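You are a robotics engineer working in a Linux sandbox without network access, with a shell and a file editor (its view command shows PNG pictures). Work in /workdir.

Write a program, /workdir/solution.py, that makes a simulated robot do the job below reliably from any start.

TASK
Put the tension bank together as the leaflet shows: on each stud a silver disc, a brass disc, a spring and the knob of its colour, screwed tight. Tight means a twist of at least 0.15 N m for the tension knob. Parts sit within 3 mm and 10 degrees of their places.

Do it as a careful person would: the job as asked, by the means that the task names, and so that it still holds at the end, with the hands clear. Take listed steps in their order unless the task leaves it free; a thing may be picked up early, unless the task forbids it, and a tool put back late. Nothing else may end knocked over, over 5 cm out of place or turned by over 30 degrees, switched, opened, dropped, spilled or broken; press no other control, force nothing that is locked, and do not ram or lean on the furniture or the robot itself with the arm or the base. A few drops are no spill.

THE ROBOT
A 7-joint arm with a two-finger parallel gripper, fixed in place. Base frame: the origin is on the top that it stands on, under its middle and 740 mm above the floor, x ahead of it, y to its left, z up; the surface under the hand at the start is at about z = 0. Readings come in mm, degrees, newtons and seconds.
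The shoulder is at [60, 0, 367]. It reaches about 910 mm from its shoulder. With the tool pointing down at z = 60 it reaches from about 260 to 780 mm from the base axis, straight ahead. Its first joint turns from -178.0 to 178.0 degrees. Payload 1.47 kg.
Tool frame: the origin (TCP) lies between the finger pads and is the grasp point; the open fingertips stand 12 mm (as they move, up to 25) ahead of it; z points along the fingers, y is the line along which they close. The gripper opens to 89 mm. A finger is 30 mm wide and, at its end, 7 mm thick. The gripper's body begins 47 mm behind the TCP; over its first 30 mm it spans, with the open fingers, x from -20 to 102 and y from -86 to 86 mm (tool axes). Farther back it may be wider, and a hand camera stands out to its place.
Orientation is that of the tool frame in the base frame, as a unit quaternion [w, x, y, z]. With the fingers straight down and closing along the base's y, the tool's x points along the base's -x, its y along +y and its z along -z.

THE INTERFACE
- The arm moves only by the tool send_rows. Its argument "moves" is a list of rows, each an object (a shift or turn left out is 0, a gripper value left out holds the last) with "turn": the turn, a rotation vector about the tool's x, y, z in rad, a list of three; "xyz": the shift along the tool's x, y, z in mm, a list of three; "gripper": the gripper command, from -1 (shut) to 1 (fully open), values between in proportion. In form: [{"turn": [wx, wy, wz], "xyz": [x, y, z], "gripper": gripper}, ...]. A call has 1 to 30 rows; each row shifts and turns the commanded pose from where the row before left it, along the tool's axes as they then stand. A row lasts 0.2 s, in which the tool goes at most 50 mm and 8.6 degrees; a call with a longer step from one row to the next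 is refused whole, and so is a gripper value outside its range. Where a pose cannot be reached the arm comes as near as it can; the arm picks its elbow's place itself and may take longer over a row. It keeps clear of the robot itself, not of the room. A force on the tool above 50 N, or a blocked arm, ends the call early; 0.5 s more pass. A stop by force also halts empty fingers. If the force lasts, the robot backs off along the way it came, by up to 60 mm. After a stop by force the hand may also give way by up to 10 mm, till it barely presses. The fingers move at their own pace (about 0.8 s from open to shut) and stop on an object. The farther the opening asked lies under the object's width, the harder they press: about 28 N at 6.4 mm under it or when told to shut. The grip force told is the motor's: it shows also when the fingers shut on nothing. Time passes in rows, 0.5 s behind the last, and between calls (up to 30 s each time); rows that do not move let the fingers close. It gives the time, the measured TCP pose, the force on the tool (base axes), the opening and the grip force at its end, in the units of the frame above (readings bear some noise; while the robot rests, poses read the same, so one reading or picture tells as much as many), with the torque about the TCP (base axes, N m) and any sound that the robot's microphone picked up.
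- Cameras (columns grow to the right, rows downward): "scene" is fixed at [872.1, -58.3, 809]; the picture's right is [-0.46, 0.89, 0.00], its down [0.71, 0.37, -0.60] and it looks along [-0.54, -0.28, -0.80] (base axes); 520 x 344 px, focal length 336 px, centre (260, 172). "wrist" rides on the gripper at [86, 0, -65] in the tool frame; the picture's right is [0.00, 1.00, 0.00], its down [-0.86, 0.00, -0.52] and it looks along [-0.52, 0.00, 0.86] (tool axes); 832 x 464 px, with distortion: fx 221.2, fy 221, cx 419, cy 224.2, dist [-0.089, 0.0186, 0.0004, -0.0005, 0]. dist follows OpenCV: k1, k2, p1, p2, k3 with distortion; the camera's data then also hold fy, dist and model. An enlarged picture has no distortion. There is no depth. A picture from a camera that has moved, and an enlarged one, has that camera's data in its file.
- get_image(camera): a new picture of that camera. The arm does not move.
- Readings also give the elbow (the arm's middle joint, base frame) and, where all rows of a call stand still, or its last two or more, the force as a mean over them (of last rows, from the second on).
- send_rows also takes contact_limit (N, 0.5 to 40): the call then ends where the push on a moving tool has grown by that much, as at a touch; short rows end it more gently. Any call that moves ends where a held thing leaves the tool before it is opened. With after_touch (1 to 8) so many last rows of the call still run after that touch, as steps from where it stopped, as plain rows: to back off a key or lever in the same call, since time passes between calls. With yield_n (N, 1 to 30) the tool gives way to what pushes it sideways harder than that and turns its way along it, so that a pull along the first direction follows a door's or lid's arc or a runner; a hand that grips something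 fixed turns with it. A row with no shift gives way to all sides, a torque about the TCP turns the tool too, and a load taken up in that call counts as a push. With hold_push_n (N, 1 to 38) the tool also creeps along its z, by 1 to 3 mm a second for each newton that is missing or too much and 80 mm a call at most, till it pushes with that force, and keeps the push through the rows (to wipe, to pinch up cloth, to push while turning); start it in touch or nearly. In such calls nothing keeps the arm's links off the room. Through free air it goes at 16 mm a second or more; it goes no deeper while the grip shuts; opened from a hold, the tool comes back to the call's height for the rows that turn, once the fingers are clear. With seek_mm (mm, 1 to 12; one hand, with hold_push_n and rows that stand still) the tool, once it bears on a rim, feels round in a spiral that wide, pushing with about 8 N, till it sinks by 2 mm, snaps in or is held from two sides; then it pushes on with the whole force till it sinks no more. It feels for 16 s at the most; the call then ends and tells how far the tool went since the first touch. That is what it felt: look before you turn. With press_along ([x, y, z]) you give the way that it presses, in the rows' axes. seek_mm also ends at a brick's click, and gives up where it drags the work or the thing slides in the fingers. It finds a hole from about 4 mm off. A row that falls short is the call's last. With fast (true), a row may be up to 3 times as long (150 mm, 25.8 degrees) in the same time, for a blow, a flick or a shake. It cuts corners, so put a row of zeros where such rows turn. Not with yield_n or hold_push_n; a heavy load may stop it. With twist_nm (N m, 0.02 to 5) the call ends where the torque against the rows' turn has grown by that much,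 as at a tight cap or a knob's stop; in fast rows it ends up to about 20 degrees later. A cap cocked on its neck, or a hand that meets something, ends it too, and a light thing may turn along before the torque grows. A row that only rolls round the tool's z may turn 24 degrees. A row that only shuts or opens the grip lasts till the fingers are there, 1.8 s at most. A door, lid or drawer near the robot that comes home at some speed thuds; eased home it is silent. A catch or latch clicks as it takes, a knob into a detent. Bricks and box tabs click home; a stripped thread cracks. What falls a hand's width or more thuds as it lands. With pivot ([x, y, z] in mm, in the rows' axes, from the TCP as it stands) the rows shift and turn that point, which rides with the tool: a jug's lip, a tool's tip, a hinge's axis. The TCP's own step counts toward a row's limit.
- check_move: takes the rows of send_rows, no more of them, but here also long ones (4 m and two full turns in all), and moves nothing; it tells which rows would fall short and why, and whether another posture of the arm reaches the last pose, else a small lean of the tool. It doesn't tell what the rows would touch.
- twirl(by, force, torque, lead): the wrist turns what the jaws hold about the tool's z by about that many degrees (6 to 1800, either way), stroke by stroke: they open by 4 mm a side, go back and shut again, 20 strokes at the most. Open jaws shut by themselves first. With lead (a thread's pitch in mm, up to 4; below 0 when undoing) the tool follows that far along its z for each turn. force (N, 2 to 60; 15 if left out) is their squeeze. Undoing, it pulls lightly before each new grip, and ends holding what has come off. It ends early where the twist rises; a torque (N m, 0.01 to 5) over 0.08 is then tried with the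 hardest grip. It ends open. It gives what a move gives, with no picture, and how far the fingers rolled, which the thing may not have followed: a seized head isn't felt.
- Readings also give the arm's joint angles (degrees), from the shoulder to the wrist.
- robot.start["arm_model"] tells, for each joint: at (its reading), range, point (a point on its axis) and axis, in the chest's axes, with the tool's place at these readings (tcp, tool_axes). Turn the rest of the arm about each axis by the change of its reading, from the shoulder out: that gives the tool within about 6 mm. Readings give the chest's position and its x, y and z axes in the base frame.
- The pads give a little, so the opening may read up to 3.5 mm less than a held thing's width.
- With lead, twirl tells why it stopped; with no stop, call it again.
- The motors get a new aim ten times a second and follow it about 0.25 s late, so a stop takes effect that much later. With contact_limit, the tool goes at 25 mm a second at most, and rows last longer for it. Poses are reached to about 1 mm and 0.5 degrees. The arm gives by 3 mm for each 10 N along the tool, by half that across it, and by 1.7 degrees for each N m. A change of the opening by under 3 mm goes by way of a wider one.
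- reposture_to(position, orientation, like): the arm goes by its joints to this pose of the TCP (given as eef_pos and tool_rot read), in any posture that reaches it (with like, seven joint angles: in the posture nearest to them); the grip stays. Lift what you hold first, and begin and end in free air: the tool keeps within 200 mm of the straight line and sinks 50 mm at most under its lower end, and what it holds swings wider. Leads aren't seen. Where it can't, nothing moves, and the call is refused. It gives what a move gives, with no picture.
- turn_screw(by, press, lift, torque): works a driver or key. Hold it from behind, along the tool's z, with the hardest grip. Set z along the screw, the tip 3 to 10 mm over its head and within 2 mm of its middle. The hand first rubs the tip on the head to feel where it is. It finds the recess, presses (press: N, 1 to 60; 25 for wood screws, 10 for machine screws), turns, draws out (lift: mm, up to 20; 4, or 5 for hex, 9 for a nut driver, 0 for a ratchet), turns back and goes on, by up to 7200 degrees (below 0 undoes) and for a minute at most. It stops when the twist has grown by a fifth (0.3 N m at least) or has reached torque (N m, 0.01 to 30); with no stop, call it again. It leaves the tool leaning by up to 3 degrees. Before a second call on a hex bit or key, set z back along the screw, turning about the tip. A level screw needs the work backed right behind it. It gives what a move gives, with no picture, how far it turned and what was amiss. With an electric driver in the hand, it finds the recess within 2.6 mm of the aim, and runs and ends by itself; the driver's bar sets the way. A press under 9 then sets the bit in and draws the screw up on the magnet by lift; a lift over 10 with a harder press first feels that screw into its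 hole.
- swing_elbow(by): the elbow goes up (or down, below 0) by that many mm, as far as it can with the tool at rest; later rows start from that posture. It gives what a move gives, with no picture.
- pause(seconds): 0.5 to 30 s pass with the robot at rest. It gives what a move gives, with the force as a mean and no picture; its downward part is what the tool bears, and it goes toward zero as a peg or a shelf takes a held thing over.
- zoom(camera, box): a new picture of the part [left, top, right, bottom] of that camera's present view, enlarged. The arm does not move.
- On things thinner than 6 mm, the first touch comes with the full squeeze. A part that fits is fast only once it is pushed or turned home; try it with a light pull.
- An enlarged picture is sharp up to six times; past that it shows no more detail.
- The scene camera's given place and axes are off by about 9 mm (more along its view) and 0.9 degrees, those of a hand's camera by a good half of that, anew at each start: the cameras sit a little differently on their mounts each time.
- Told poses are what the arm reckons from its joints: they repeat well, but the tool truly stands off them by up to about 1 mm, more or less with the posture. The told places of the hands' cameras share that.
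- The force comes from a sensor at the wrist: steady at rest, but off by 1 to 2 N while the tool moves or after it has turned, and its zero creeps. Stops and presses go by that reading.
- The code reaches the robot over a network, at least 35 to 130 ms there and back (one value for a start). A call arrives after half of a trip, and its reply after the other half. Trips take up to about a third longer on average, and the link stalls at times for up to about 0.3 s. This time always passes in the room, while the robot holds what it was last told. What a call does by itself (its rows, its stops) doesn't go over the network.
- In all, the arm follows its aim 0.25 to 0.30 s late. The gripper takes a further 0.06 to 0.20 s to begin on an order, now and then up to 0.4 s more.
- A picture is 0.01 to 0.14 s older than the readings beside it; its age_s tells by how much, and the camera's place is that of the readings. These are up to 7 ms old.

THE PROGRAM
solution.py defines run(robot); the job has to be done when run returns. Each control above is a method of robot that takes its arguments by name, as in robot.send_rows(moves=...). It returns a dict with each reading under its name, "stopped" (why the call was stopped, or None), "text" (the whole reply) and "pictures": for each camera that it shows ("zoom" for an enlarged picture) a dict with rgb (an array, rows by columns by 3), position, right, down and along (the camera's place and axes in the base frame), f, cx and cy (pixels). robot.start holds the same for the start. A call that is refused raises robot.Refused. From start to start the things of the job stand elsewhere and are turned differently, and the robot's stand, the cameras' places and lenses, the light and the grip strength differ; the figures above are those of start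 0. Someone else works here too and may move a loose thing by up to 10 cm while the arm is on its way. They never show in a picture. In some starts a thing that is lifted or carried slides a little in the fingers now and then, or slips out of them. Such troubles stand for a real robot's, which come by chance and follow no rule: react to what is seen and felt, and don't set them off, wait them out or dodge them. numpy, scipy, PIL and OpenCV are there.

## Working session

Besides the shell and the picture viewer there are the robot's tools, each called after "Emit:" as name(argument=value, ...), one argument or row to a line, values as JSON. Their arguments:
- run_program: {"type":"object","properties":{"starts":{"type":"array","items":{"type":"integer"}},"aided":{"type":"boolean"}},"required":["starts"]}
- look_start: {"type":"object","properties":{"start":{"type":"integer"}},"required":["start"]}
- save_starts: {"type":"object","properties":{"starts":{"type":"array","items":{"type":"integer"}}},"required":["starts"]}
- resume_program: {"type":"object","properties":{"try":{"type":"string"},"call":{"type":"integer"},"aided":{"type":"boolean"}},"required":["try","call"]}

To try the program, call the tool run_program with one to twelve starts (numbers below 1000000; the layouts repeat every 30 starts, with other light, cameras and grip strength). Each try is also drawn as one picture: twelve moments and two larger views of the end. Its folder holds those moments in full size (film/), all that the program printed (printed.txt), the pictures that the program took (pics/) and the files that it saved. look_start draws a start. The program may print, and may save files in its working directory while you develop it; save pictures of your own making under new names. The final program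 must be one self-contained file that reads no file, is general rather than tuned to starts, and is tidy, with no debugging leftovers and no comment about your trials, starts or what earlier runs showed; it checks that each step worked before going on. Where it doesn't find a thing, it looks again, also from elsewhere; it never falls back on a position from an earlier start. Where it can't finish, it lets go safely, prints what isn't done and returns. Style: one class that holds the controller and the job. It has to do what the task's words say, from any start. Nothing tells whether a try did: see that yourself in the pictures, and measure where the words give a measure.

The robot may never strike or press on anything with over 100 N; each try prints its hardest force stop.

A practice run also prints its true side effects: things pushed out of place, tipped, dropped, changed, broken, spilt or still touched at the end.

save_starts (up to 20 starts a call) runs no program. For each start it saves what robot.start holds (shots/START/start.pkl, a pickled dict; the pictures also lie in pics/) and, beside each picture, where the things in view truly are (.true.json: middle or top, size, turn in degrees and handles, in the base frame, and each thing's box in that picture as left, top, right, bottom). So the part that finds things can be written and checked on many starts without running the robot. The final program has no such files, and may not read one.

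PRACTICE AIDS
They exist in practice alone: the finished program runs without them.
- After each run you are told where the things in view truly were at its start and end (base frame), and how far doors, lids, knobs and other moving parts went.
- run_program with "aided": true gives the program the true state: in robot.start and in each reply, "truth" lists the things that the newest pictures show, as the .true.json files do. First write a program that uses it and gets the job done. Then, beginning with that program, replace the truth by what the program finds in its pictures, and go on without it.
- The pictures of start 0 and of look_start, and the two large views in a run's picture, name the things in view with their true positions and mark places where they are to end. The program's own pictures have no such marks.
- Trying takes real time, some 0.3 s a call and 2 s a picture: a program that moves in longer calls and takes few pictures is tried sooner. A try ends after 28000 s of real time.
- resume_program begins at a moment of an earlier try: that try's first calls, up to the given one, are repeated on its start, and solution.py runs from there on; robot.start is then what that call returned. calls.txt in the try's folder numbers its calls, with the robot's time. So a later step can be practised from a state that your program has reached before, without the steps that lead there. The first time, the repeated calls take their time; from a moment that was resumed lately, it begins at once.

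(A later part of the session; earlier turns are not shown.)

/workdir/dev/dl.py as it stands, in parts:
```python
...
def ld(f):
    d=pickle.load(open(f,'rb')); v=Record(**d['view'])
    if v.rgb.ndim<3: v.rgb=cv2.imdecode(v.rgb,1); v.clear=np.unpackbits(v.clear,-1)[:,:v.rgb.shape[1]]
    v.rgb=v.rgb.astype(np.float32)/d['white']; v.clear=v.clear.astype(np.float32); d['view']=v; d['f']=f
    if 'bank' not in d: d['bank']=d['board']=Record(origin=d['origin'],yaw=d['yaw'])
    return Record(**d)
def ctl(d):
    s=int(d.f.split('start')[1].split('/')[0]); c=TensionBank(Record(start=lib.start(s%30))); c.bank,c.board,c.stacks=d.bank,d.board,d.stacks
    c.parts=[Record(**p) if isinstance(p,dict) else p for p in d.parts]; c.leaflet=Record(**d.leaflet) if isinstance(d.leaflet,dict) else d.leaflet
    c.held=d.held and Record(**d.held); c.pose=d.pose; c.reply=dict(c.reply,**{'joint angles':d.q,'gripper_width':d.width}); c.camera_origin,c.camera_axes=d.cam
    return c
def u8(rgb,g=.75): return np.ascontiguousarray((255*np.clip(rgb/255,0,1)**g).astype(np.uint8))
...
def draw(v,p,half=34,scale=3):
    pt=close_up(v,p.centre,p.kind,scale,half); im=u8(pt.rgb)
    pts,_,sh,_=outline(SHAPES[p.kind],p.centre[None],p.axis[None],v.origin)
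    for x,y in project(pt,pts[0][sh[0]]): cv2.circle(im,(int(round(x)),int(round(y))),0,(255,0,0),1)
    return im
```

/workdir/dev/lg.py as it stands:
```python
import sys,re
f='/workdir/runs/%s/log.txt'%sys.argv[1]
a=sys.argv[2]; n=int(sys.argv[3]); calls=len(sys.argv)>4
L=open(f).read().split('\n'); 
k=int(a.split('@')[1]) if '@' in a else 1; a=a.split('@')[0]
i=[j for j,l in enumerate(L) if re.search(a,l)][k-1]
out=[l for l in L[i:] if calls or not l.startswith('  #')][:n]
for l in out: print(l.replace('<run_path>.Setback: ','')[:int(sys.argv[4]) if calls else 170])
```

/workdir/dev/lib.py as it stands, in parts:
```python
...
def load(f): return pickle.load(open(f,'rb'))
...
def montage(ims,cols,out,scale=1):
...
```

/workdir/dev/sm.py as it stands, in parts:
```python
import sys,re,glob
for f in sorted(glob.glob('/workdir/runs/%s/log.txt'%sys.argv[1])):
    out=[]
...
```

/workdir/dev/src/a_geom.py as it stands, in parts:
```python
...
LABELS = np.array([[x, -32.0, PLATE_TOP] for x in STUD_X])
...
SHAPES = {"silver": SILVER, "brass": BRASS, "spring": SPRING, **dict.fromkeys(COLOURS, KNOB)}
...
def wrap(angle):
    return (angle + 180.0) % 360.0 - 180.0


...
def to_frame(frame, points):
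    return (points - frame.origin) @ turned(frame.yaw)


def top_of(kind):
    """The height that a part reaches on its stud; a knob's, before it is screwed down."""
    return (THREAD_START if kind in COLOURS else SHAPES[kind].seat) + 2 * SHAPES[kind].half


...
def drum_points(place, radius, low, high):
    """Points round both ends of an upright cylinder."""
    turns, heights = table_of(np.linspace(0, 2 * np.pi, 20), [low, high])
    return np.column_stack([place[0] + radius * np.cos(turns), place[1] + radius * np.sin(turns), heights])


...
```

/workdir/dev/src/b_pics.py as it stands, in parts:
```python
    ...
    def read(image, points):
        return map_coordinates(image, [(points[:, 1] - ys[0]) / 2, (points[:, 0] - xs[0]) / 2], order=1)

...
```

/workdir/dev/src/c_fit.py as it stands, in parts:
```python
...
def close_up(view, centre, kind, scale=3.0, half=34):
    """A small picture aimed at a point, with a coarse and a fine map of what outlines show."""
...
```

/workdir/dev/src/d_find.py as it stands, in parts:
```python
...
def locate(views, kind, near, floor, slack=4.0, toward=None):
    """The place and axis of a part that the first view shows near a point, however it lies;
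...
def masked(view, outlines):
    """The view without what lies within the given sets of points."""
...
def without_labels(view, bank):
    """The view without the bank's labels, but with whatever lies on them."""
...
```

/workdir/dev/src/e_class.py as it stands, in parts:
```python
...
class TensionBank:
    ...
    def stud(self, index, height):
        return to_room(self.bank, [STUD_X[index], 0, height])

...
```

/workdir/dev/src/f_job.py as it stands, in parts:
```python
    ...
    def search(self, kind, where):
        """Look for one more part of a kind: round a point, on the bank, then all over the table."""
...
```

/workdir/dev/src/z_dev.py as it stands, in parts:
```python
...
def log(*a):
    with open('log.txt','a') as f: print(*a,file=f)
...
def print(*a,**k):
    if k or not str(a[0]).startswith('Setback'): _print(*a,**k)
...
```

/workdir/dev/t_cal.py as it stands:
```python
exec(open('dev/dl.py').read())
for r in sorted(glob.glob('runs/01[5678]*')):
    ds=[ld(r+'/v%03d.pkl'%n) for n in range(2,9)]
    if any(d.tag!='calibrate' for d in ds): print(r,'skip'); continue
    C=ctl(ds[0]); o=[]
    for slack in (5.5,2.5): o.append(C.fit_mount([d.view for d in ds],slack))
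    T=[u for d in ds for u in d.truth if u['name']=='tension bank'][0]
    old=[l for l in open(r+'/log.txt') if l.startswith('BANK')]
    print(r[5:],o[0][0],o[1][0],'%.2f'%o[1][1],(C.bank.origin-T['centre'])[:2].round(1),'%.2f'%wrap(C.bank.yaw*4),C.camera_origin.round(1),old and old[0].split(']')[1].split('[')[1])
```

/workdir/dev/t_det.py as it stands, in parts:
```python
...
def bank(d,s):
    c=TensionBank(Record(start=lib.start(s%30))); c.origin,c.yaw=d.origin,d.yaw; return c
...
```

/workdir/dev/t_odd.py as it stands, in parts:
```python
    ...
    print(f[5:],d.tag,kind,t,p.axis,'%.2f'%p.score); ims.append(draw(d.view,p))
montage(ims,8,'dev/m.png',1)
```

```bash
cd /workdir && export OMP_NUM_THREADS=1 OPENBLAS_NUM_THREADS=1 && python3 - <<'E'
s=open('dev/t_cal.py').read()
s=s.replace("T=[u for d in ds for u in d.truth if u['name']=='tension bank'][0]","T=dict(centre=min([np.array(c) for c in ((395,335,0),(445,335,0),(355,-335,0),(481.2,-7.1,0),(488.3,14.1,0))],key=lambda c:np.linalg.norm(c-C.bank.origin)))")
s=s.replace("wrap(C.bank.yaw*4)","(wrap(C.bank.yaw*8)/8)")
open('dev/t_cal.py','w').write(s)
E
python3 dev/t_cal.py
```

```text
015_start1 22 22 0.09 [-0.2 -0.4] -0.12 [ 83.5  -5.6 -63.7] 83.5 -5.5 -63.7
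015_start12 23 23 0.14 [-60.1 -79.8] -0.06 [ 81.    0.8 -63.8] 81.1 0.7 -63.7
015_start21 22 22 0.12 [-0.1  0.9] 0.03 [ 83.9   2.4 -64.5] 83.9 2.3 -64.5
016_start10 22 22 0.07 [ 0.2 -0.6] -0.01 [ 81.3   3.1 -65.7] 81.3 3.2 -65.7
016_start14 22 22 0.15 [ 71.3 -70.3] 0.05 [ 88.7  -0.7 -63.3] 88.8 -0.7 -63.2
016_start18 21 21 0.12 [ 0.5 -0.6] 0.02 [ 85.9  10.1 -60.7] 85.7 10.0 -60.7
016_start19 24 24 0.08 [-0.4  0.9] 0.04 [ 93.2  -4.9 -75.1] 93.1 -4.7 -75.1
016_start2 22 22 0.11 [-0.9  0.2] 0.05 [ 81.5   3.5 -63.1] 81.4 3.4 -63.1
016_start22 22 22 0.08 [0.1 0.2] -0.05 [ 88.7  -6.9 -68.2] 88.7 -6.9 -68.2
016_start23 22 22 0.14 [ 35.6 -34.9] 0.02 [ 87.1   2.9 -69.8] 87.1 2.8 -69.8
016_start25 23 21 0.11 [0.  0.5] -0.03 [ 83.6   5.4 -52.3] 83.4 5.3 -52.8
016_start26 22 22 0.10 [-60.4  19.7] 0.07 [ 80.6   5.7 -64.7] 80.6 5.9 -64.4
016_start29 22 22 0.11 [0.4 0.5] -0.04 [ 89.   -0.2 -66.6] 89.0 -0.2 -66.6
016_start5 23 23 0.11 [-49.9   0.3] 0.02 [ 77.   -3.4 -58.5] 77.0 -3.8 -58.5
016_start9 23 23 0.15 [-1.  1.] 0.16 [ 82.    2.3 -67.8] 82.0 2.3 -67.8
017_start11 21 21 0.10 [-0.2  0.7] 0.10 [ 84.1  -1.  -57.6] 84.1 -1.1 -57.6
017_start13 24 23 0.14 [0.2 0.4] 0.01 [ 94.5  -1.1 -73.1] 94.5 -1.0 -72.8
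017_start15 22 22 0.12 [-0.8  0.6] 0.14 [ 80.5   4.9 -64.1] 80.5 4.8 -64.1
017_start19 25 25 0.12 [-0.5  1. ] 0.11 [ 93.1  -5.2 -75.4] 93.0 -5.0 -75.4
017_start29 22 22 0.10 [0.5 0.5] -0.05 [ 89.   -0.1 -66.3] 89.1 -0.1 -66.2
017_start3 22 22 0.12 [50.5  0.3] -0.06 [ 84.5   0.4 -63.2] 84.4 0.4 -63.2
017_start4 24 23 0.10 [-1.1 -0.1] -0.01 [ 93.   -5.  -67.7] 93.0 -5.1 -67.8
017_start6 22 22 0.10 [ 0.1 -0.3] -0.05 [ 87.8  -1.2 -65.4] 87.8 -1.2 -65.4
017_start7 24 24 0.09 [-0.4 -0.5] -0.08 [ 84.1  -7.1 -60.9] 84.1 -7.0 -60.8
017_start8 22 22 0.09 [0.3 0.5] -0.00 [ 87.7  -0.9 -59.1] 87.6 -0.9 -59.2
018_start64 24 23 0.13 [ 0.1 -0.5] -0.00 [ 92.5  -2.1 -66.7] 92.6 -2.0 -66.7
018_start66 20 20 0.08 [0.7 0.4] -0.05 [ 84.2  -4.9 -58.2] 83.6 -4.8 -58.4
018_start67 24 24 0.07 [-0.1 -0.2] 0.05 [ 83.2  -2.5 -64.6] 83.2 -2.4 -64.6
018_start68 23 23 0.18 [ 0.5 -0.1] -0.17 [ 90.9  -1.7 -76.1] 90.8 -1.9 -76.0
018_start70 22 22 0.09 [ 0.2 -0.7] 0.03 [ 83.5  -4.6 -68.4] 83.5 -4.6 -68.4
018_start71 23 23 0.07 [-0. -0.] 0.00 [ 93.8  -5.2 -74.7] []
018_start73 20 20 0.06 [-0.2  1.2] 0.08 [ 84.4  -2.5 -59.5] 84.3 -2.5 -59.5
018_start75 23 23 0.12 [1.2 1.1] -0.04 [ 90.1  -2.  -68.3] 90.2 -2.0 -68.2
018_start79 22 22 0.11 [0.5 0.1] -0.12 [ 82.2  -3.6 -60.1] 82.2 -3.7 -60.1
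018_start89 24 24 0.17 [-0.6  0.2] 0.02 [ 93.6   2.3 -66. ] 93.6 2.3 -66.1
```

```bash
cd /workdir && export OMP_NUM_THREADS=1 OPENBLAS_NUM_THREADS=1 && cat > dev/why.py <<'E'
import sys,re
exec(open('dev/dl.py').read())
ims=[]
for spec in sys.argv[1:]:
    r,pat,k=spec.split(':'); L=open('runs/%s/log.txt'%r).read().split('\n')
    i=[j for j,l in enumerate(L) if l.startswith('SETBACK') and re.search(pat,l)][int(k)-1]
    j=max(x for x in range(i) if L[x].startswith('MOUNT'))
    print('==',spec)
    for l in L[j+1:i]:
        if l.startswith(('A ','GRASP','HOLD')): print('  ',l[:165])
    for l in [l for l in L[j:i] if l.startswith(' pic')][:2]:
        n=int(l.split()[1]); d=ld('runs/%s/v%03d.pkl'%(r,n)); im=cv2.resize(u8(d.view.rgb),(624,348)); cv2.putText(im,'%s %d'%(r,n),(5,20),0,.6,(255,0,0),2); ims.append(im)
montage(ims,3,'dev/m.png',.9)
E
python3 dev/why.py 018_start89:way:1 018_start73:way:1 018_start68:looked:2 018_start64:yellow:1 018_start64:yellow:4 018_start67:yellow.knob.has:1 018_start67:take.a.brass:1 018_start64:take.a.silver:1
```

```text
== 018_start89:way:1
   A silver [297.0 355.0 30.5] ax[0.00 0.00 1.00] s0.75 TRUE lower tension disc d[0.0 -0.0 3.5] tilt 12
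== 018_start73:way:1
   A silver [374.4 340.7 30.5] ax[0.00 0.00 1.00] s0.68 TRUE lower tension disc d[-0.4 0.3 2.5] tilt 9
== 018_start68:looked:2
   A yellow [666.5 284.8 16.0] ax[0.00 0.00 1.00] s0.76 TRUE tension knob d[0.5 1.2 0.0] tilt 0
== 018_start64:yellow:1
   A yellow [456.4 -308.3 43.3] ax[0.00 -0.99 -0.14] s0.45 TRUE upper tension disc d[-4.4 -26.7 -7.3] tilt 0
   GRASP yellow [456.4 -308.3 43.3] ax[0.00 -0.99 -0.14] s0.45 [456.3 -311.4 63.9 -92.9 -35.0] 46 True TRUE upper tension disc d[-4.4 -26.7 -7.3] tilt 0
== 018_start64:yellow:4
   A yellow [452.4 -301.9 42.0] ax[0.01 1.00 0.03] s0.45 TRUE upper tension disc d[-0.4 -33.1 -6.0] tilt 0
   GRASP yellow [452.4 -301.9 42.0] ax[0.01 1.00 0.03] s0.45 [450.9 -288.3 56.3 -82.6 55.0] 46 True TRUE upper tension disc d[-0.4 -33.1 -6.0] tilt 0
== 018_start67:yellow.knob.has:1
   A yellow [455.9 -307.9 42.0] ax[-0.03 -0.99 -0.17] s0.48 TRUE upper tension disc d[-3.9 -27.1 -6.0] tilt 0
   GRASP yellow [455.9 -307.9 42.0] ax[-0.03 -0.99 -0.17] s0.48 [455.0 -315.9 59.1 -97.9 -35.0] 46 True TRUE upper tension disc d[-3.9 -27.1 -6.0] tilt 0
== 018_start67:take.a.brass:1
   A brass [327.1 -359.4 30.5] ax[0.00 0.00 1.00] s0.70 TRUE upper tension disc d[0.9 0.4 2.5] tilt 11
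   GRASP brass [327.1 -359.4 30.5] ax[0.00 0.00 1.00] s0.70 [331.1 -367.4 56.0 -63.4 10.0] 42 True TRUE upper tension disc d[0.9 0.4 2.5] tilt 11
   GRASP brass [326.7 -358.3 30.5] ax[0.00 0.00 1.00] s0.70 [327.5 -360.0 58.3 -63.3 25.0] 42 True TRUE upper tension disc d[1.3 -0.7 2.5] tilt 11
== 018_start64:take.a.silver:1
   A silver [460.4 -398.8 10.5] ax[0.00 0.00 1.00] s0.43 TRUE lower tension disc d[-0.4 0.8 0.5] tilt 180
```

View /workdir/dev/m.png

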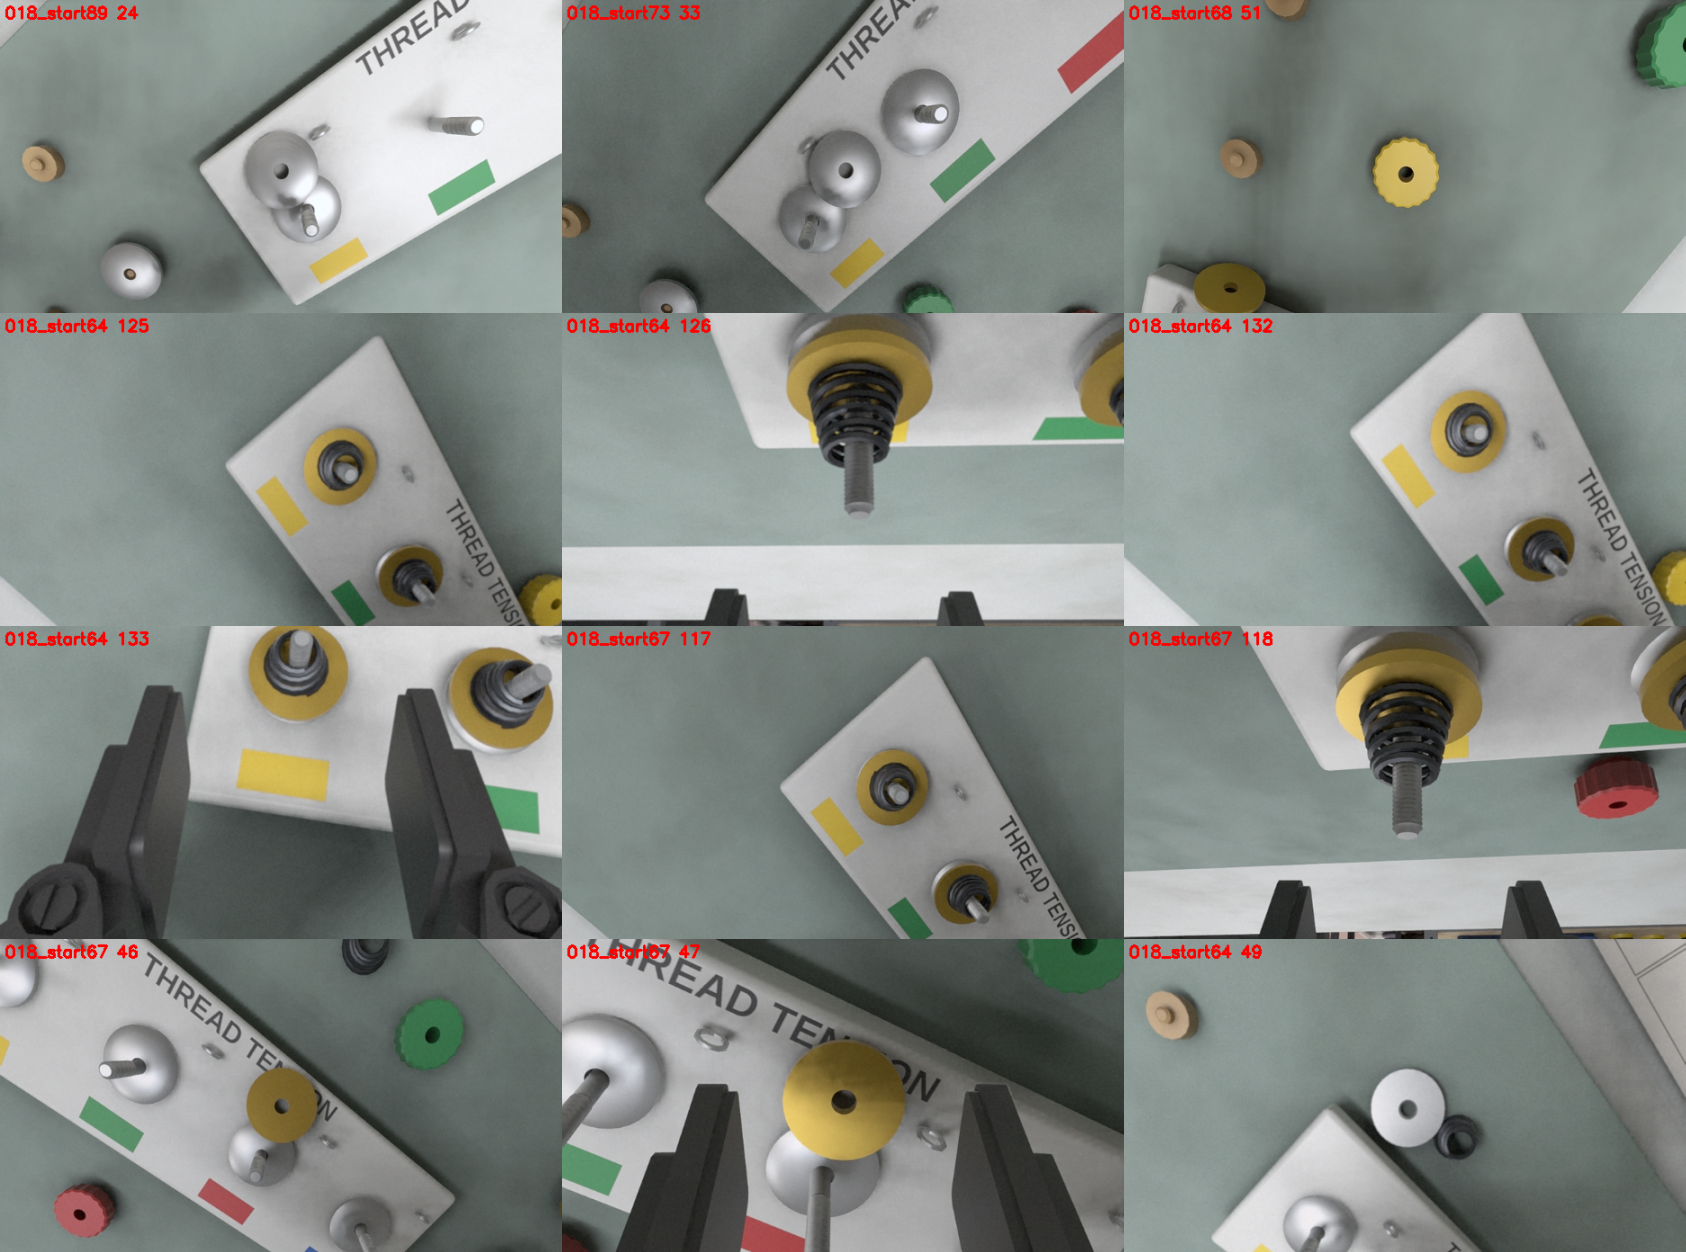

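```bash
cd /workdir && export OMP_NUM_THREADS=1 OPENBLAS_NUM_THREADS=1 && python3 dev/lg.py 018_start68 "CHAOS drop brass" 12 | cut -c1-200; python3 - <<'E'
exec(open('dev/dl.py').read())
ims=[]
for r in ('018_start64','018_start67'):
    prev=None; had=False
    for f in sorted(glob.glob('runs/%s/v*.pkl'%r)):
        d=pickle.load(open(f,'rb'))
        if d['bank'] is None: continue
        ph=[p for p in d['parts'] if p.kind in('yellow','brass') and np.linalg.norm((to_frame(d['bank'],p.centre)-LABELS[0])[:2])<18]
        if ph and not had:
            e=ld(prev); C=ctl(e); print(prev,e.tag,to_frame(e.bank,ph[0].centre),ph[0].axis,ph[0].score,e.stacks[0])
            stacked = [drum_points(C.stud(index, 0), SHAPES[kind].radius + 2, SHAPES[kind].seat, top_of(kind) + 1) for index, stack in enumerate(C.stacks) for kind in stack]
            bare = masked(without_labels(e.view, C.bank), stacked)
            pt=close_up(bare,ph[0].centre,'yellow',4,45); im=u8(pt.rgb); im[~pt.clear]//=2; ims.append(im); ims.append(cv2.resize(draw(e.view,ph[0],45,4),im.shape[:2]))
        had=bool(ph); prev=f
for n in (48,49):
    d=ld('runs/018_start68/v%03d.pkl'%n); c=np.array([580,341,23.])
    for k in ('brass','yellow'):
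        p=locate([d.view],k,c,8); print(n,d.tag,k,p.centre,p.axis,p.score); ims.append(cv2.resize(draw(d.view,p,45,4),(361,361)))
montage(ims,5,'dev/m.png',.8)
E
```

```text
CHAOS drop brass
SETBACK chaos
SEARCH brass [555 330 121]
 pic 50 scan [500 290 198 33 10]
FOUND 1 yellow [667.2 285.3 16.0] ax[0.00 0.00 1.00] s0.76 ; yellow [578.5 339.6 23.3] ax[-1.00 -0.02 -0.09] s0.46
MOUNT brass 3
 pic 51 examine [611 257 106 25 5]
A yellow [666.5 284.8 16.0] ax[0.00 0.00 1.00] s0.76 TRUE tension knob d[0.5 1.2 0.0] tilt 0
SETBACK what looked like a brass disc is a yellow knob
MOUNT brass 3
 pic 52 examine [527 304 113 33 5]
A yellow [580.3 340.0 22.0] ax[-1.00 -0.02 0.04] s0.46 TRUE upper tension disc d[-0.3 1.0 1.0] tilt 69
runs/018_start64/v124.pkl scan [-108.5   -23.72   41.36] [-0.79  0.   -0.61] 0.4526148889972525 ['silver', 'brass', 'spring']
runs/018_start67/v116.pkl scan [-108.92  -18.77   41.36] [-0.79  0.   -0.61] 0.47573273272929645 ['silver', 'brass', 'spring']
48 examine brass [565.7 330.4  10.4] [-0. -0.  1.] -3.4729662790481927e-07
48 examine yellow [570.28 333.33  16.  ] [-0. -0.  1.] -3.4729662790481927e-07
49 pick brass [561.05 327.46  10.4 ] [-0. -0.  1.] -3.4729662790481927e-07
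49 pick yellow [567.7 331.7  16. ] [-0. -0.  1.] -3.4729662790481927e-07
```

View /workdir/dev/m.png

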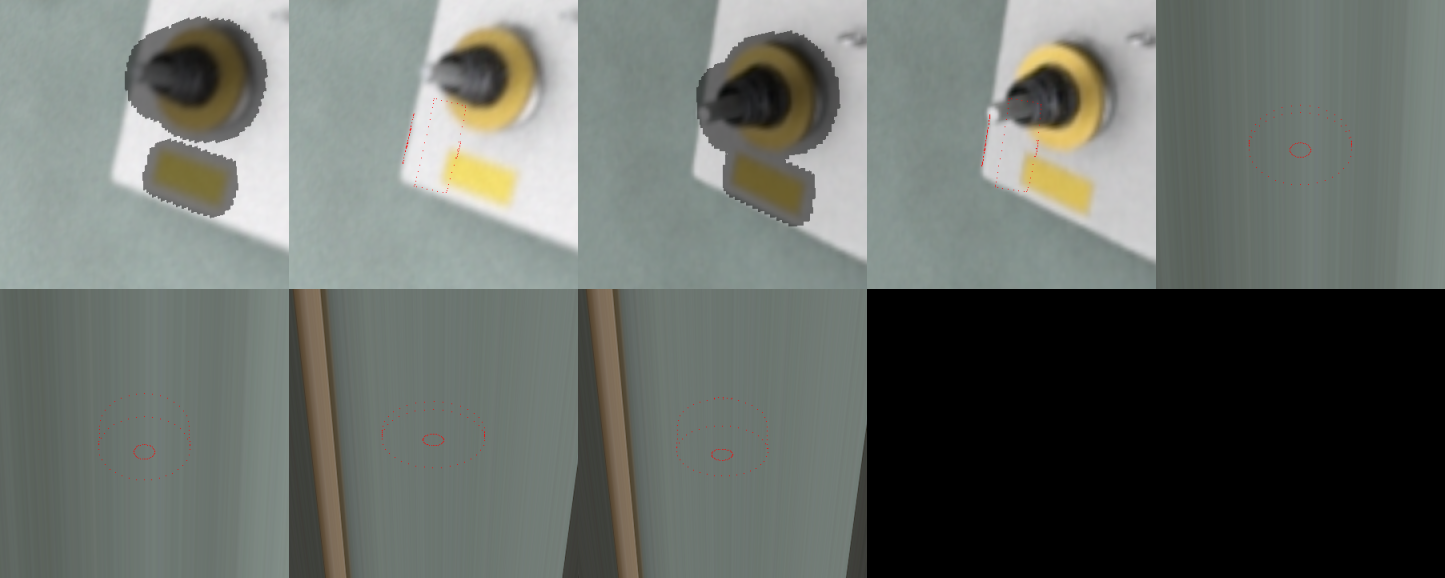

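```bash
cd /workdir; ls dev dev/src runs | head -150; wc -l dev/src/*; cat dev/mk.sh
```

```text
dev:
ba.py
base.py
carve.py
dl.py
dome.pkl
hand.py
lg.py
lg.sh
lib.py
m.png
m0.png
m1.png
m2.png
mk.sh
mont.py
o0.txt
o1.txt
room.py
scene0.png
scene1.png
scene2.png
shape.py
sm.py
src
src_017
src_v1
sub.py
t_bank.py
t_cal.py
t_col.py
t_col2.py
t_det.py
t_dome.py
t_draw.py
t_false.py
t_fit.py
t_hold.py
t_hole.py
t_ik.py
t_lab.py
t_notice.py
t_odd.py
t_shape.py
t_sit.py
t_survey.py
why.py

dev/src:
a_geom.py
b_pics.py
c_fit.py
d_find.py
e_class.py
f_job.py
z_data.py
z_dev.py
z_exp.py

runs:
002_start1
004_start0
005_start21
006_start21
007_start21
008_start21
009_start21
010_start21
011_start29
012_start32
012_start35
012_start39
012_start44
012_start48
012_start53
012_start55
012_start56
013_start1
013_start21
014_start1
014_start12
015_start1
015_start12
015_start21
016_start10
016_start14
016_start18
016_start19
016_start2
016_start22
016_start23
016_start25
016_start26
016_start29
016_start5
016_start9
017_start11
017_start13
017_start15
017_start19
017_start29
017_start3
017_start4
017_start6
017_start7
017_start8
018_start64
018_start66
018_start67
018_start68
018_start70
018_start71
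018_start73
018_start75
018_start79
018_start89
  234 dev/src/a_geom.py
  123 dev/src/b_pics.py
  140 dev/src/c_fit.py
  107 dev/src/d_find.py
  338 dev/src/e_class.py
  534 dev/src/f_job.py
   46 dev/src/z_data.py
   90 dev/src/z_dev.py
   85 dev/src/z_exp.py
 1697 total
cd /workdir; cat dev/src/{a_geom,b_pics,c_fit,d_find,e_class,f_job}.py ${1:+dev/src/$1.py} > solution.py; python3 -c "import solution"; python3 -m pyflakes solution.py 2>/dev/null; date
```

```bash
cd /workdir; cat dev/src/a_geom.py dev/src/b_pics.py
```

```text
"""Assemble the thread tension bank: two discs, a spring and a tight knob on each stud.

Lengths are in mm and angles in degrees. A tool pose is (x, y, z, heading, tilt) with the
closing line level: the heading is the side that the hand camera is on, and a positive
tilt lifts the camera. The bank's frame has its origin on the table under the plate's
middle, x from the yellow stud to the blue one and y toward the leaflet. The board's frame
is the bank's as first found; the mat, the pegs and the furniture are given in it.
"""
from functools import partial
from itertools import islice
from types import SimpleNamespace as Record

import cv2
import numpy as np
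from scipy.ndimage import map_coordinates
from scipy.optimize import least_squares
from scipy.spatial.transform import Rotation

UP = np.array([0.0, 0.0, 1.0])
SHOULDER = np.array([60.0, 0.0, 367.0])
JOINT_RANGES = ((-160, 160), (-70, 112), (-60, 60), (33, 177), (-85, 85), (-88, 170), (-160, 160))
ARM_RADIUS = 48.0
ROBOT_STAND = (-145, 145, -145, 225, -50, 105)
ROBOT_POSTS = (((60, 0), 75, 400), ((-100, 170), 60, 2000))
TRAVEL_HEIGHT, HOVER = 120.0, 105.0
SQUARE = 0.16  # the most of a part's axis that may lie along the closing line in a true grasp

COLOURS = ("yellow", "green", "red", "blue")
STUD_X = (-97.5, -32.5, 32.5, 97.5)
MAT_TOP, PEG_TOP, PLATE_TOP, STUD_TOP, THREAD_START = 8.0, 16.0, 28.0, 67.0, 60.0
MAT = (-430, 430, -190, 130, -50, MAT_TOP)
PLATE = (-130, 130, -42.5, 42.5, -50, PLATE_TOP)
PEGS = np.array([[x, y, 0.0] for x in (-260, -195, 195, 260) for y in (20, 85)])
SHELF = (235, 2000, 140, 2000, 325, 2000)
WALL = (-2000, 2000, 375, 2000, -50, 2000)
GUIDES = np.array([[x + 22, 24.0, PLATE_TOP] for x in STUD_X])
LABELS = np.array([[x, -32.0, PLATE_TOP] for x in STUD_X])
LABEL_SIZE = (28.0, 12.0)
TIGHT = 0.15
LEAFLET_WIDTH, LEAFLET_LENGTH = 420.0, 297.0

# A profile lists (radius, height over the part's middle) from the lower lip of the hole,
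# round the outside, to the upper lip. The pads take the part at the height "grip". Let go
# at a lean of up to "steady", it settles upright.
SILVER = Record(profile=[(3.2, -2.5), (16, -2.5), (16, 0.4), (3.2, 2.4)],
                radius=16, half=2.5, grip=-1.0, seat=28.0, steady=70, least_score=0.4)
BRASS = Record(profile=[(3.2, -2.4), (16, -0.5), (16, 2.5), (3.2, 2.5)],
               radius=16, half=2.5, grip=1.0, seat=33.0, steady=70, least_score=0.5)
SPRING = Record(profile=[(9, -8), (10.4, -7.7), (6.7, 7.3), (5.4, 7.9)],
                radius=11, half=8, grip=-0.5, seat=38.0, steady=20, least_score=0.45)
KNOB = Record(profile=[(3.2, -8), (8, -8), (14, -3), (14, 7), (3.2, 8)],
              radius=14, half=8, grip=2.0, seat=54.0, steady=25, least_score=0.45)
DISCS = ("silver", "brass")
SHAPES = {"silver": SILVER, "brass": BRASS, "spring": SPRING, **dict.fromkeys(COLOURS, KNOB)}
NAMES = {"silver": "silver disc", "brass": "brass disc", "spring": "spring", **{c: f"{c} knob" for c in COLOURS}}


# ---------------------------------------------------------------- geometry

def unit(vectors):
    return vectors / np.maximum(np.linalg.norm(vectors, axis=-1, keepdims=True), 1e-9)


def dot(a, b):
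    return np.sum(a * b, axis=-1, keepdims=True)


def wrap(angle):
    return (angle + 180.0) % 360.0 - 180.0


def angle_between(a, b):
    return float(np.degrees(np.arccos(np.clip(a @ b, -1, 1))))


def square_to(axis):
    """Two directions square to an axis and to each other."""
    first = unit(np.cross(axis, [0.6, 0.8, 0.01]))
    return np.array([first, np.cross(axis, first)])


def direction(vector):
    return np.degrees(np.arctan2(vector[..., 1], vector[..., 0]))


def bearing(point):
    """Direction in which a point lies from the shoulder."""
    return direction(point[..., :3] - SHOULDER)


def turned(yaw):
    return Rotation.from_euler("z", yaw, degrees=True).as_matrix()


def leaning(yaw, lean):
    return Rotation.from_euler("xz", np.stack([-lean, yaw], -1), degrees=True).as_matrix()


def to_room(frame, points):
    return np.asarray(points, float) @ turned(frame.yaw).T + frame.origin


def to_frame(frame, points):
    return (points - frame.origin) @ turned(frame.yaw)


def top_of(kind):
    """The height that a part reaches on its stud; a knob's, before it is screwed down."""
    return (THREAD_START if kind in COLOURS else SHAPES[kind].seat) + 2 * SHAPES[kind].half


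def table_of(*columns):
    """Every combination of the given values, as flat arrays."""
    return [grid.ravel().astype(float) for grid in np.meshgrid(*columns, indexing="ij")]


def tool_axes(heading, tilt):
    """The tool's x, y and z as the columns of a matrix, for one pose or for many."""
    h, t = np.broadcast_arrays(np.radians(heading), np.radians(tilt))
    x = np.stack([np.cos(h) * np.cos(t), np.sin(h) * np.cos(t), np.sin(t)], -1)
    y = np.stack([np.sin(h), -np.cos(h), 0 * h], -1)
    return np.stack([x, y, np.cross(x, y)], -1)


def poses_with(tool_point, point, heading, tilt):
    """The poses that bring a point of the tool's frame to a point of the room."""
    offset = (tool_axes(heading, tilt) @ np.asarray(tool_point, float)[..., None])[..., 0]
    return np.column_stack([point - offset, heading, tilt])


def upright_tilt(held_axis):
    """The tilt at which a part stands upright, given its axis in the tool's frame."""
    return wrap(np.degrees(np.arctan2(held_axis[..., 0], -held_axis[..., 2])) - 14) + 14


def raised(pose, by):
    return pose + np.array([0, 0, by, 0, 0])


def aloft(poses):
    return np.maximum(poses, [-np.inf, -np.inf, TRAVEL_HEIGHT, -np.inf, -np.inf])


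def between(first, last, step):
    """Poses along the straight line to the last one, no more than a row apart."""
    change = last - first
    change[3] = wrap(change[3])
    rows = max(np.linalg.norm(change[:3]) / step, np.linalg.norm(change[3:]) / 7.0, 1)
    return np.linspace(first, first + change, int(np.ceil(rows)) + 1)[1:]


def fingertip(width):
    """How far the fingertips stand ahead of the TCP at an opening."""
    return np.sqrt(55.0 ** 2 - ((width - 18) / 2) ** 2) - 30.0


def hand_boxes(narrow, wide):
    """Boxes in the tool's frame round the hand, its fingers anywhere between two openings."""
    tip = fingertip(narrow)
    boxes = []
    for thick, low, high in ((7, tip - 17, tip), (14, tip - 48, tip - 17), (30, -47, tip - 44)):
        near, far = narrow / 2, wide / 2 + thick
        boxes += [(-15, 15, near, far, low, high), (-15, 15, -far, -near, low, high)]
    knuckles = 54 + 0.37 * wide
    return boxes + [(-18, 18, -knuckles, knuckles, -85, -43), (-27, 27, -52, 52, -75, -47),
                    (-38, 38, -52, 52, -150, -75), (-57, -30, -18, 18, -128, -76),
                    (35, 75, -16, 16, -125, -82), (68, 108, -16, 16, -92, -50)]


def box_points(box, spacing):
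    """A grid of points over the faces of a box."""
    low, high = np.reshape(box, (3, 2)).T
    counts = np.ceil((high - low) / spacing).astype(int) + 1
    points = np.column_stack(table_of(*map(np.linspace, low, high, counts)))
    return points[np.any(np.isclose(points, low) | np.isclose(points, high), axis=1)]


def drum_points(place, radius, low, high):
    """Points round both ends of an upright cylinder."""
    turns, heights = table_of(np.linspace(0, 2 * np.pi, 20), [low, high])
    return np.column_stack([place[0] + radius * np.cos(turns), place[1] + radius * np.sin(turns), heights])


def box_distance(points, box):
    low, high = np.reshape(box, (3, 2)).T
    beyond = np.maximum(low - points, points - high)
    return np.linalg.norm(np.maximum(beyond, 0), axis=-1) + np.minimum(beyond.max(-1), 0)


def arm_chain(model, joints):
    """Points on the joints' axes, those axes, and the tool's place and axes, for many postures."""
    turn = np.tile(np.eye(3), (len(joints), 1, 1))
    shift = np.tile(SHOULDER * UP, (len(joints), 1))
    points, axes = [], []
    for point, axis, change in zip(model["point"], model["axis"], np.radians(joints - model["at"]).T):
        points.append(turn @ point + shift)
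        axes.append(turn @ axis)
        turn = Rotation.from_rotvec(axes[-1] * change[:, None]).as_matrix() @ turn
        shift = points[-1] - turn @ point
    return np.stack(points, 1), np.stack(axes, 1), turn @ model["tcp"] + shift, turn @ np.transpose(model["tool_axes"])


def postures_for(model, poses):
    """Joint angles for poses, with the elbow up and the wrist unflipped, and which of them reach."""
    side = bearing(poses)
    twist, wanted = wrap(poses[:, 3] - side), tool_axes(poses[:, 3], poses[:, 4])
    joints = np.tile([0.0, 25, 0, 120, 0, 35, 0], (len(poses), 1))
    joints[:, [0, 5, 6]] += np.column_stack([side, -poses[:, 4] * np.cos(np.radians(twist)), -twist])
    plain = 1e-4 * np.array([0, 0, 2, 0, 1, 0, 0])
    for _ in range(30):
        points, axes, at, tool = arm_chain(model, joints)
        miss = np.hstack([(poses[:, :3] - at) / 300, Rotation.from_matrix(wanted @ tool.swapaxes(1, 2)).as_rotvec()])
        slopes = np.concatenate([np.cross(axes, at[:, None] - points) / 300, axes], -1)
        steps = np.linalg.solve(slopes @ slopes.swapaxes(1, 2) + np.diag(plain + 3e-4),
                                slopes @ miss[..., None] - (plain * np.radians(joints))[..., None])[..., 0]
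        joints += np.degrees(steps) / np.maximum(np.abs(steps).max(1, keepdims=True) / 0.25, 1)
    low, high = np.transpose(JOINT_RANGES)
    return joints, (np.abs(miss).max(1) < 3e-3) & ((joints > low) & (joints < high)).all(1)


def arm_balls(model, joints):
    """Middles of balls that cover the arm from the hand to the elbow, for many postures."""
    points, axes, _, tool = arm_chain(model, joints)
    wrist, flange, forearm, aside = points[:, 4], points[:, 6], axes[:, 4], axes[:, 5]
    spans = ((flange, flange - 105 * tool[..., 2], 4), (wrist, wrist - 340 * forearm, 9),
             (wrist - 50 * aside, wrist - 35 * aside - 120 * forearm, 4), (points[:, 3], points[:, 2], 2))
    return np.concatenate([np.linspace(*span, axis=1) for span in spans], 1)


def tool_reading(reply):
    w, x, y, z = reply["tool_rot"]
    return np.array(reply["eef_pos"], float), Rotation.from_quat([x, y, z, w]).as_matrix()


# ---------------------------------------------------------------- pictures

def view_of(picture):
    """A picture with its camera as told; "clear" marks the pixels that the hand leaves free."""
    told = np.array([picture["right"], picture["down"], picture["along"]], float).T
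    rgb = np.asarray(picture["rgb"], np.float32)
    return Record(rgb=rgb, clear=np.ones(rgb.shape[:2], np.float32),
                  origin=np.array(picture["position"], float),
                  axes=Rotation.from_matrix(told).as_matrix(),
                  focal=np.array([picture["f"], picture.get("fy", picture["f"])], float),
                  middle=np.array([picture["cx"], picture["cy"]], float),
                  dist=picture.get("dist"))


def project(view, points):
    local = (points - view.origin) @ view.axes
    flat = local[..., :2] / np.maximum(local[..., 2:], 1e-3)
    if view.dist is not None:
        k1, k2, p1, p2, k3 = view.dist
        x, y = np.moveaxis(np.clip(flat, -5, 5), -1, 0)
        r2 = x * x + y * y
        gain = np.maximum(1 + r2 * (k1 + r2 * (k2 + r2 * k3)), 0.6)
        flat = np.stack([x * gain + 2 * p1 * x * y + p2 * (r2 + 2 * x * x),
                         y * gain + 2 * p2 * x * y + p1 * (r2 + 2 * y * y)], -1)
    return flat * view.focal + view.middle


def blur(image, sigma):
    return cv2.GaussianBlur(image, (0, 0), sigma)


def disc(radius):
    return cv2.getStructuringElement(cv2.MORPH_ELLIPSE, (2 * radius + 1, 2 * radius + 1))


def resample(view, points):
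    """What a view shows at a grid of points, and where it shows anything."""
    pixels = np.clip(project(view, points), -9, 9999).astype(np.float32)
    clear = cv2.remap(view.clear, pixels, None, cv2.INTER_LINEAR) > 0.99
    steps = np.linalg.norm(np.diff(pixels, axis=1), axis=-1)[clear[:, 1:]]
    smooth = blur(view.rgb, 0.4 * max(np.median(steps), 1)) if steps.size else view.rgb
    return cv2.remap(smooth, pixels, None, cv2.INTER_LINEAR, borderMode=cv2.BORDER_REPLICATE), clear


def level_grid(xs, ys, height):
    return np.stack(np.broadcast_arrays(xs[None, :], ys[:, None], height), -1).astype(float)


def brightness(rgb):
    return np.log(rgb.mean(-1) + 6)


def tint(rgb):
    """Colour without brightness as a complex number: its angle is the hue, red at zero."""
    r, g, b = np.moveaxis(rgb / (rgb.mean(-1, keepdims=True) + 10), -1, 0)
    return (r - (g + b) / 2) + 1j * np.sqrt(0.75) * (g - b)


HUES = {"red": 0.0, "yellow": 48.0, "brass": 49.0, "green": 135.0, "blue": 220.0}


def colour_strength(tints, name):
    """How strongly tints show the named colour."""
    seen = tints * np.exp(-1j * np.radians(HUES[name]))
    return np.maximum(seen.real - 1.5 * np.abs(seen.imag), 0).astype(np.float32)


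def peaks(score, least, radius):
    """Row and column of the local maxima of a map, the highest first."""
    rows, columns = np.nonzero((score >= cv2.dilate(score, disc(radius))) & (score > least))
    order = np.argsort(-score[rows, columns])
    return list(zip(rows[order], columns[order]))


def spot_bank(view):
    """The frame of the best row of four labels on a bright plate, if there is one."""
    xs, ys = np.arange(-300.0, 900, 2), np.arange(-800.0, 800, 2)
    grid = level_grid(xs, ys, PLATE_TOP)
    rgb, clear = resample(view, grid)
    tints = tint(rgb) - tint(cv2.medianBlur(rgb.astype(np.uint8), 21).astype(np.float32))
    maps = [blur(colour_strength(tints, name) * clear, 1.5) for name in COLOURS]
    light = blur(brightness(rgb), 2)

    def read(image, points):
        return map_coordinates(image, [(points[:, 1] - ys[0]) / 2, (points[:, 0] - xs[0]) / 2], order=1)

    best, best_score = None, 0.14
    yellows, blues = ([grid[p] for p in peaks(m, 0.08, 5)[:40]] for m in (maps[0], maps[3]))
    for yellow in yellows:
        for blue in blues:
            if abs(np.linalg.norm(blue - yellow) - np.ptp(STUD_X)) > 14:
                continue
            yaw = direction(blue - yellow)
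            bank = Record(origin=(yellow + blue) / 2 - turned(yaw) @ LABELS.mean(0), yaw=yaw)
            row = np.linspace(yellow, blue, 4)
            colours = min(read(m, row)[i] for i, m in enumerate(maps))
            plate, before, behind = (np.median(read(light, to_room(bank, LABELS + [0, y, 0]))) for y in (20, -35, 95))
            score = colours * np.clip((plate - max(before, behind)) / 0.3, 0, 1)
            if score > best_score:
                best, best_score = bank, score
    return best


def spot_labels(view, bank, slack):
    """Middles, by stud, of the labels that are near their places and whole to within slack."""
    steps = np.arange(-22 - 3.5 * slack, 22 + 3.5 * slack, 0.25)
    label_pixels = int(np.prod(LABEL_SIZE) / 0.25 ** 2)
    seen = {}
    for index, name in enumerate(COLOURS):
        grid = to_room(bank, level_grid(steps, steps, 0.0) + LABELS[index])
        rgb, clear = resample(view, grid)
        strength = blur(colour_strength(tint(rgb), name) * clear, 1.0)
        level = max(np.sort(strength, axis=None)[-int(0.4 * label_pixels)], 0.2)
        count, blobs, stats, _ = cv2.connectedComponentsWithStats((strength > level / 2).astype(np.uint8))
        for blob in range(1, count):
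            length, depth, area = stats[blob, 2:] * [0.25, 0.25, 0.25 ** 2]
            inside = blobs == blob
            if (np.allclose((length, depth), LABEL_SIZE, atol=slack) and area > (0.93 - 0.03 * slack) * length * depth
                    and clear[cv2.dilate(inside.astype(np.uint8), disc(4)) > 0].all()):
                seen[index] = grid[inside].mean(0)
    return seen
```

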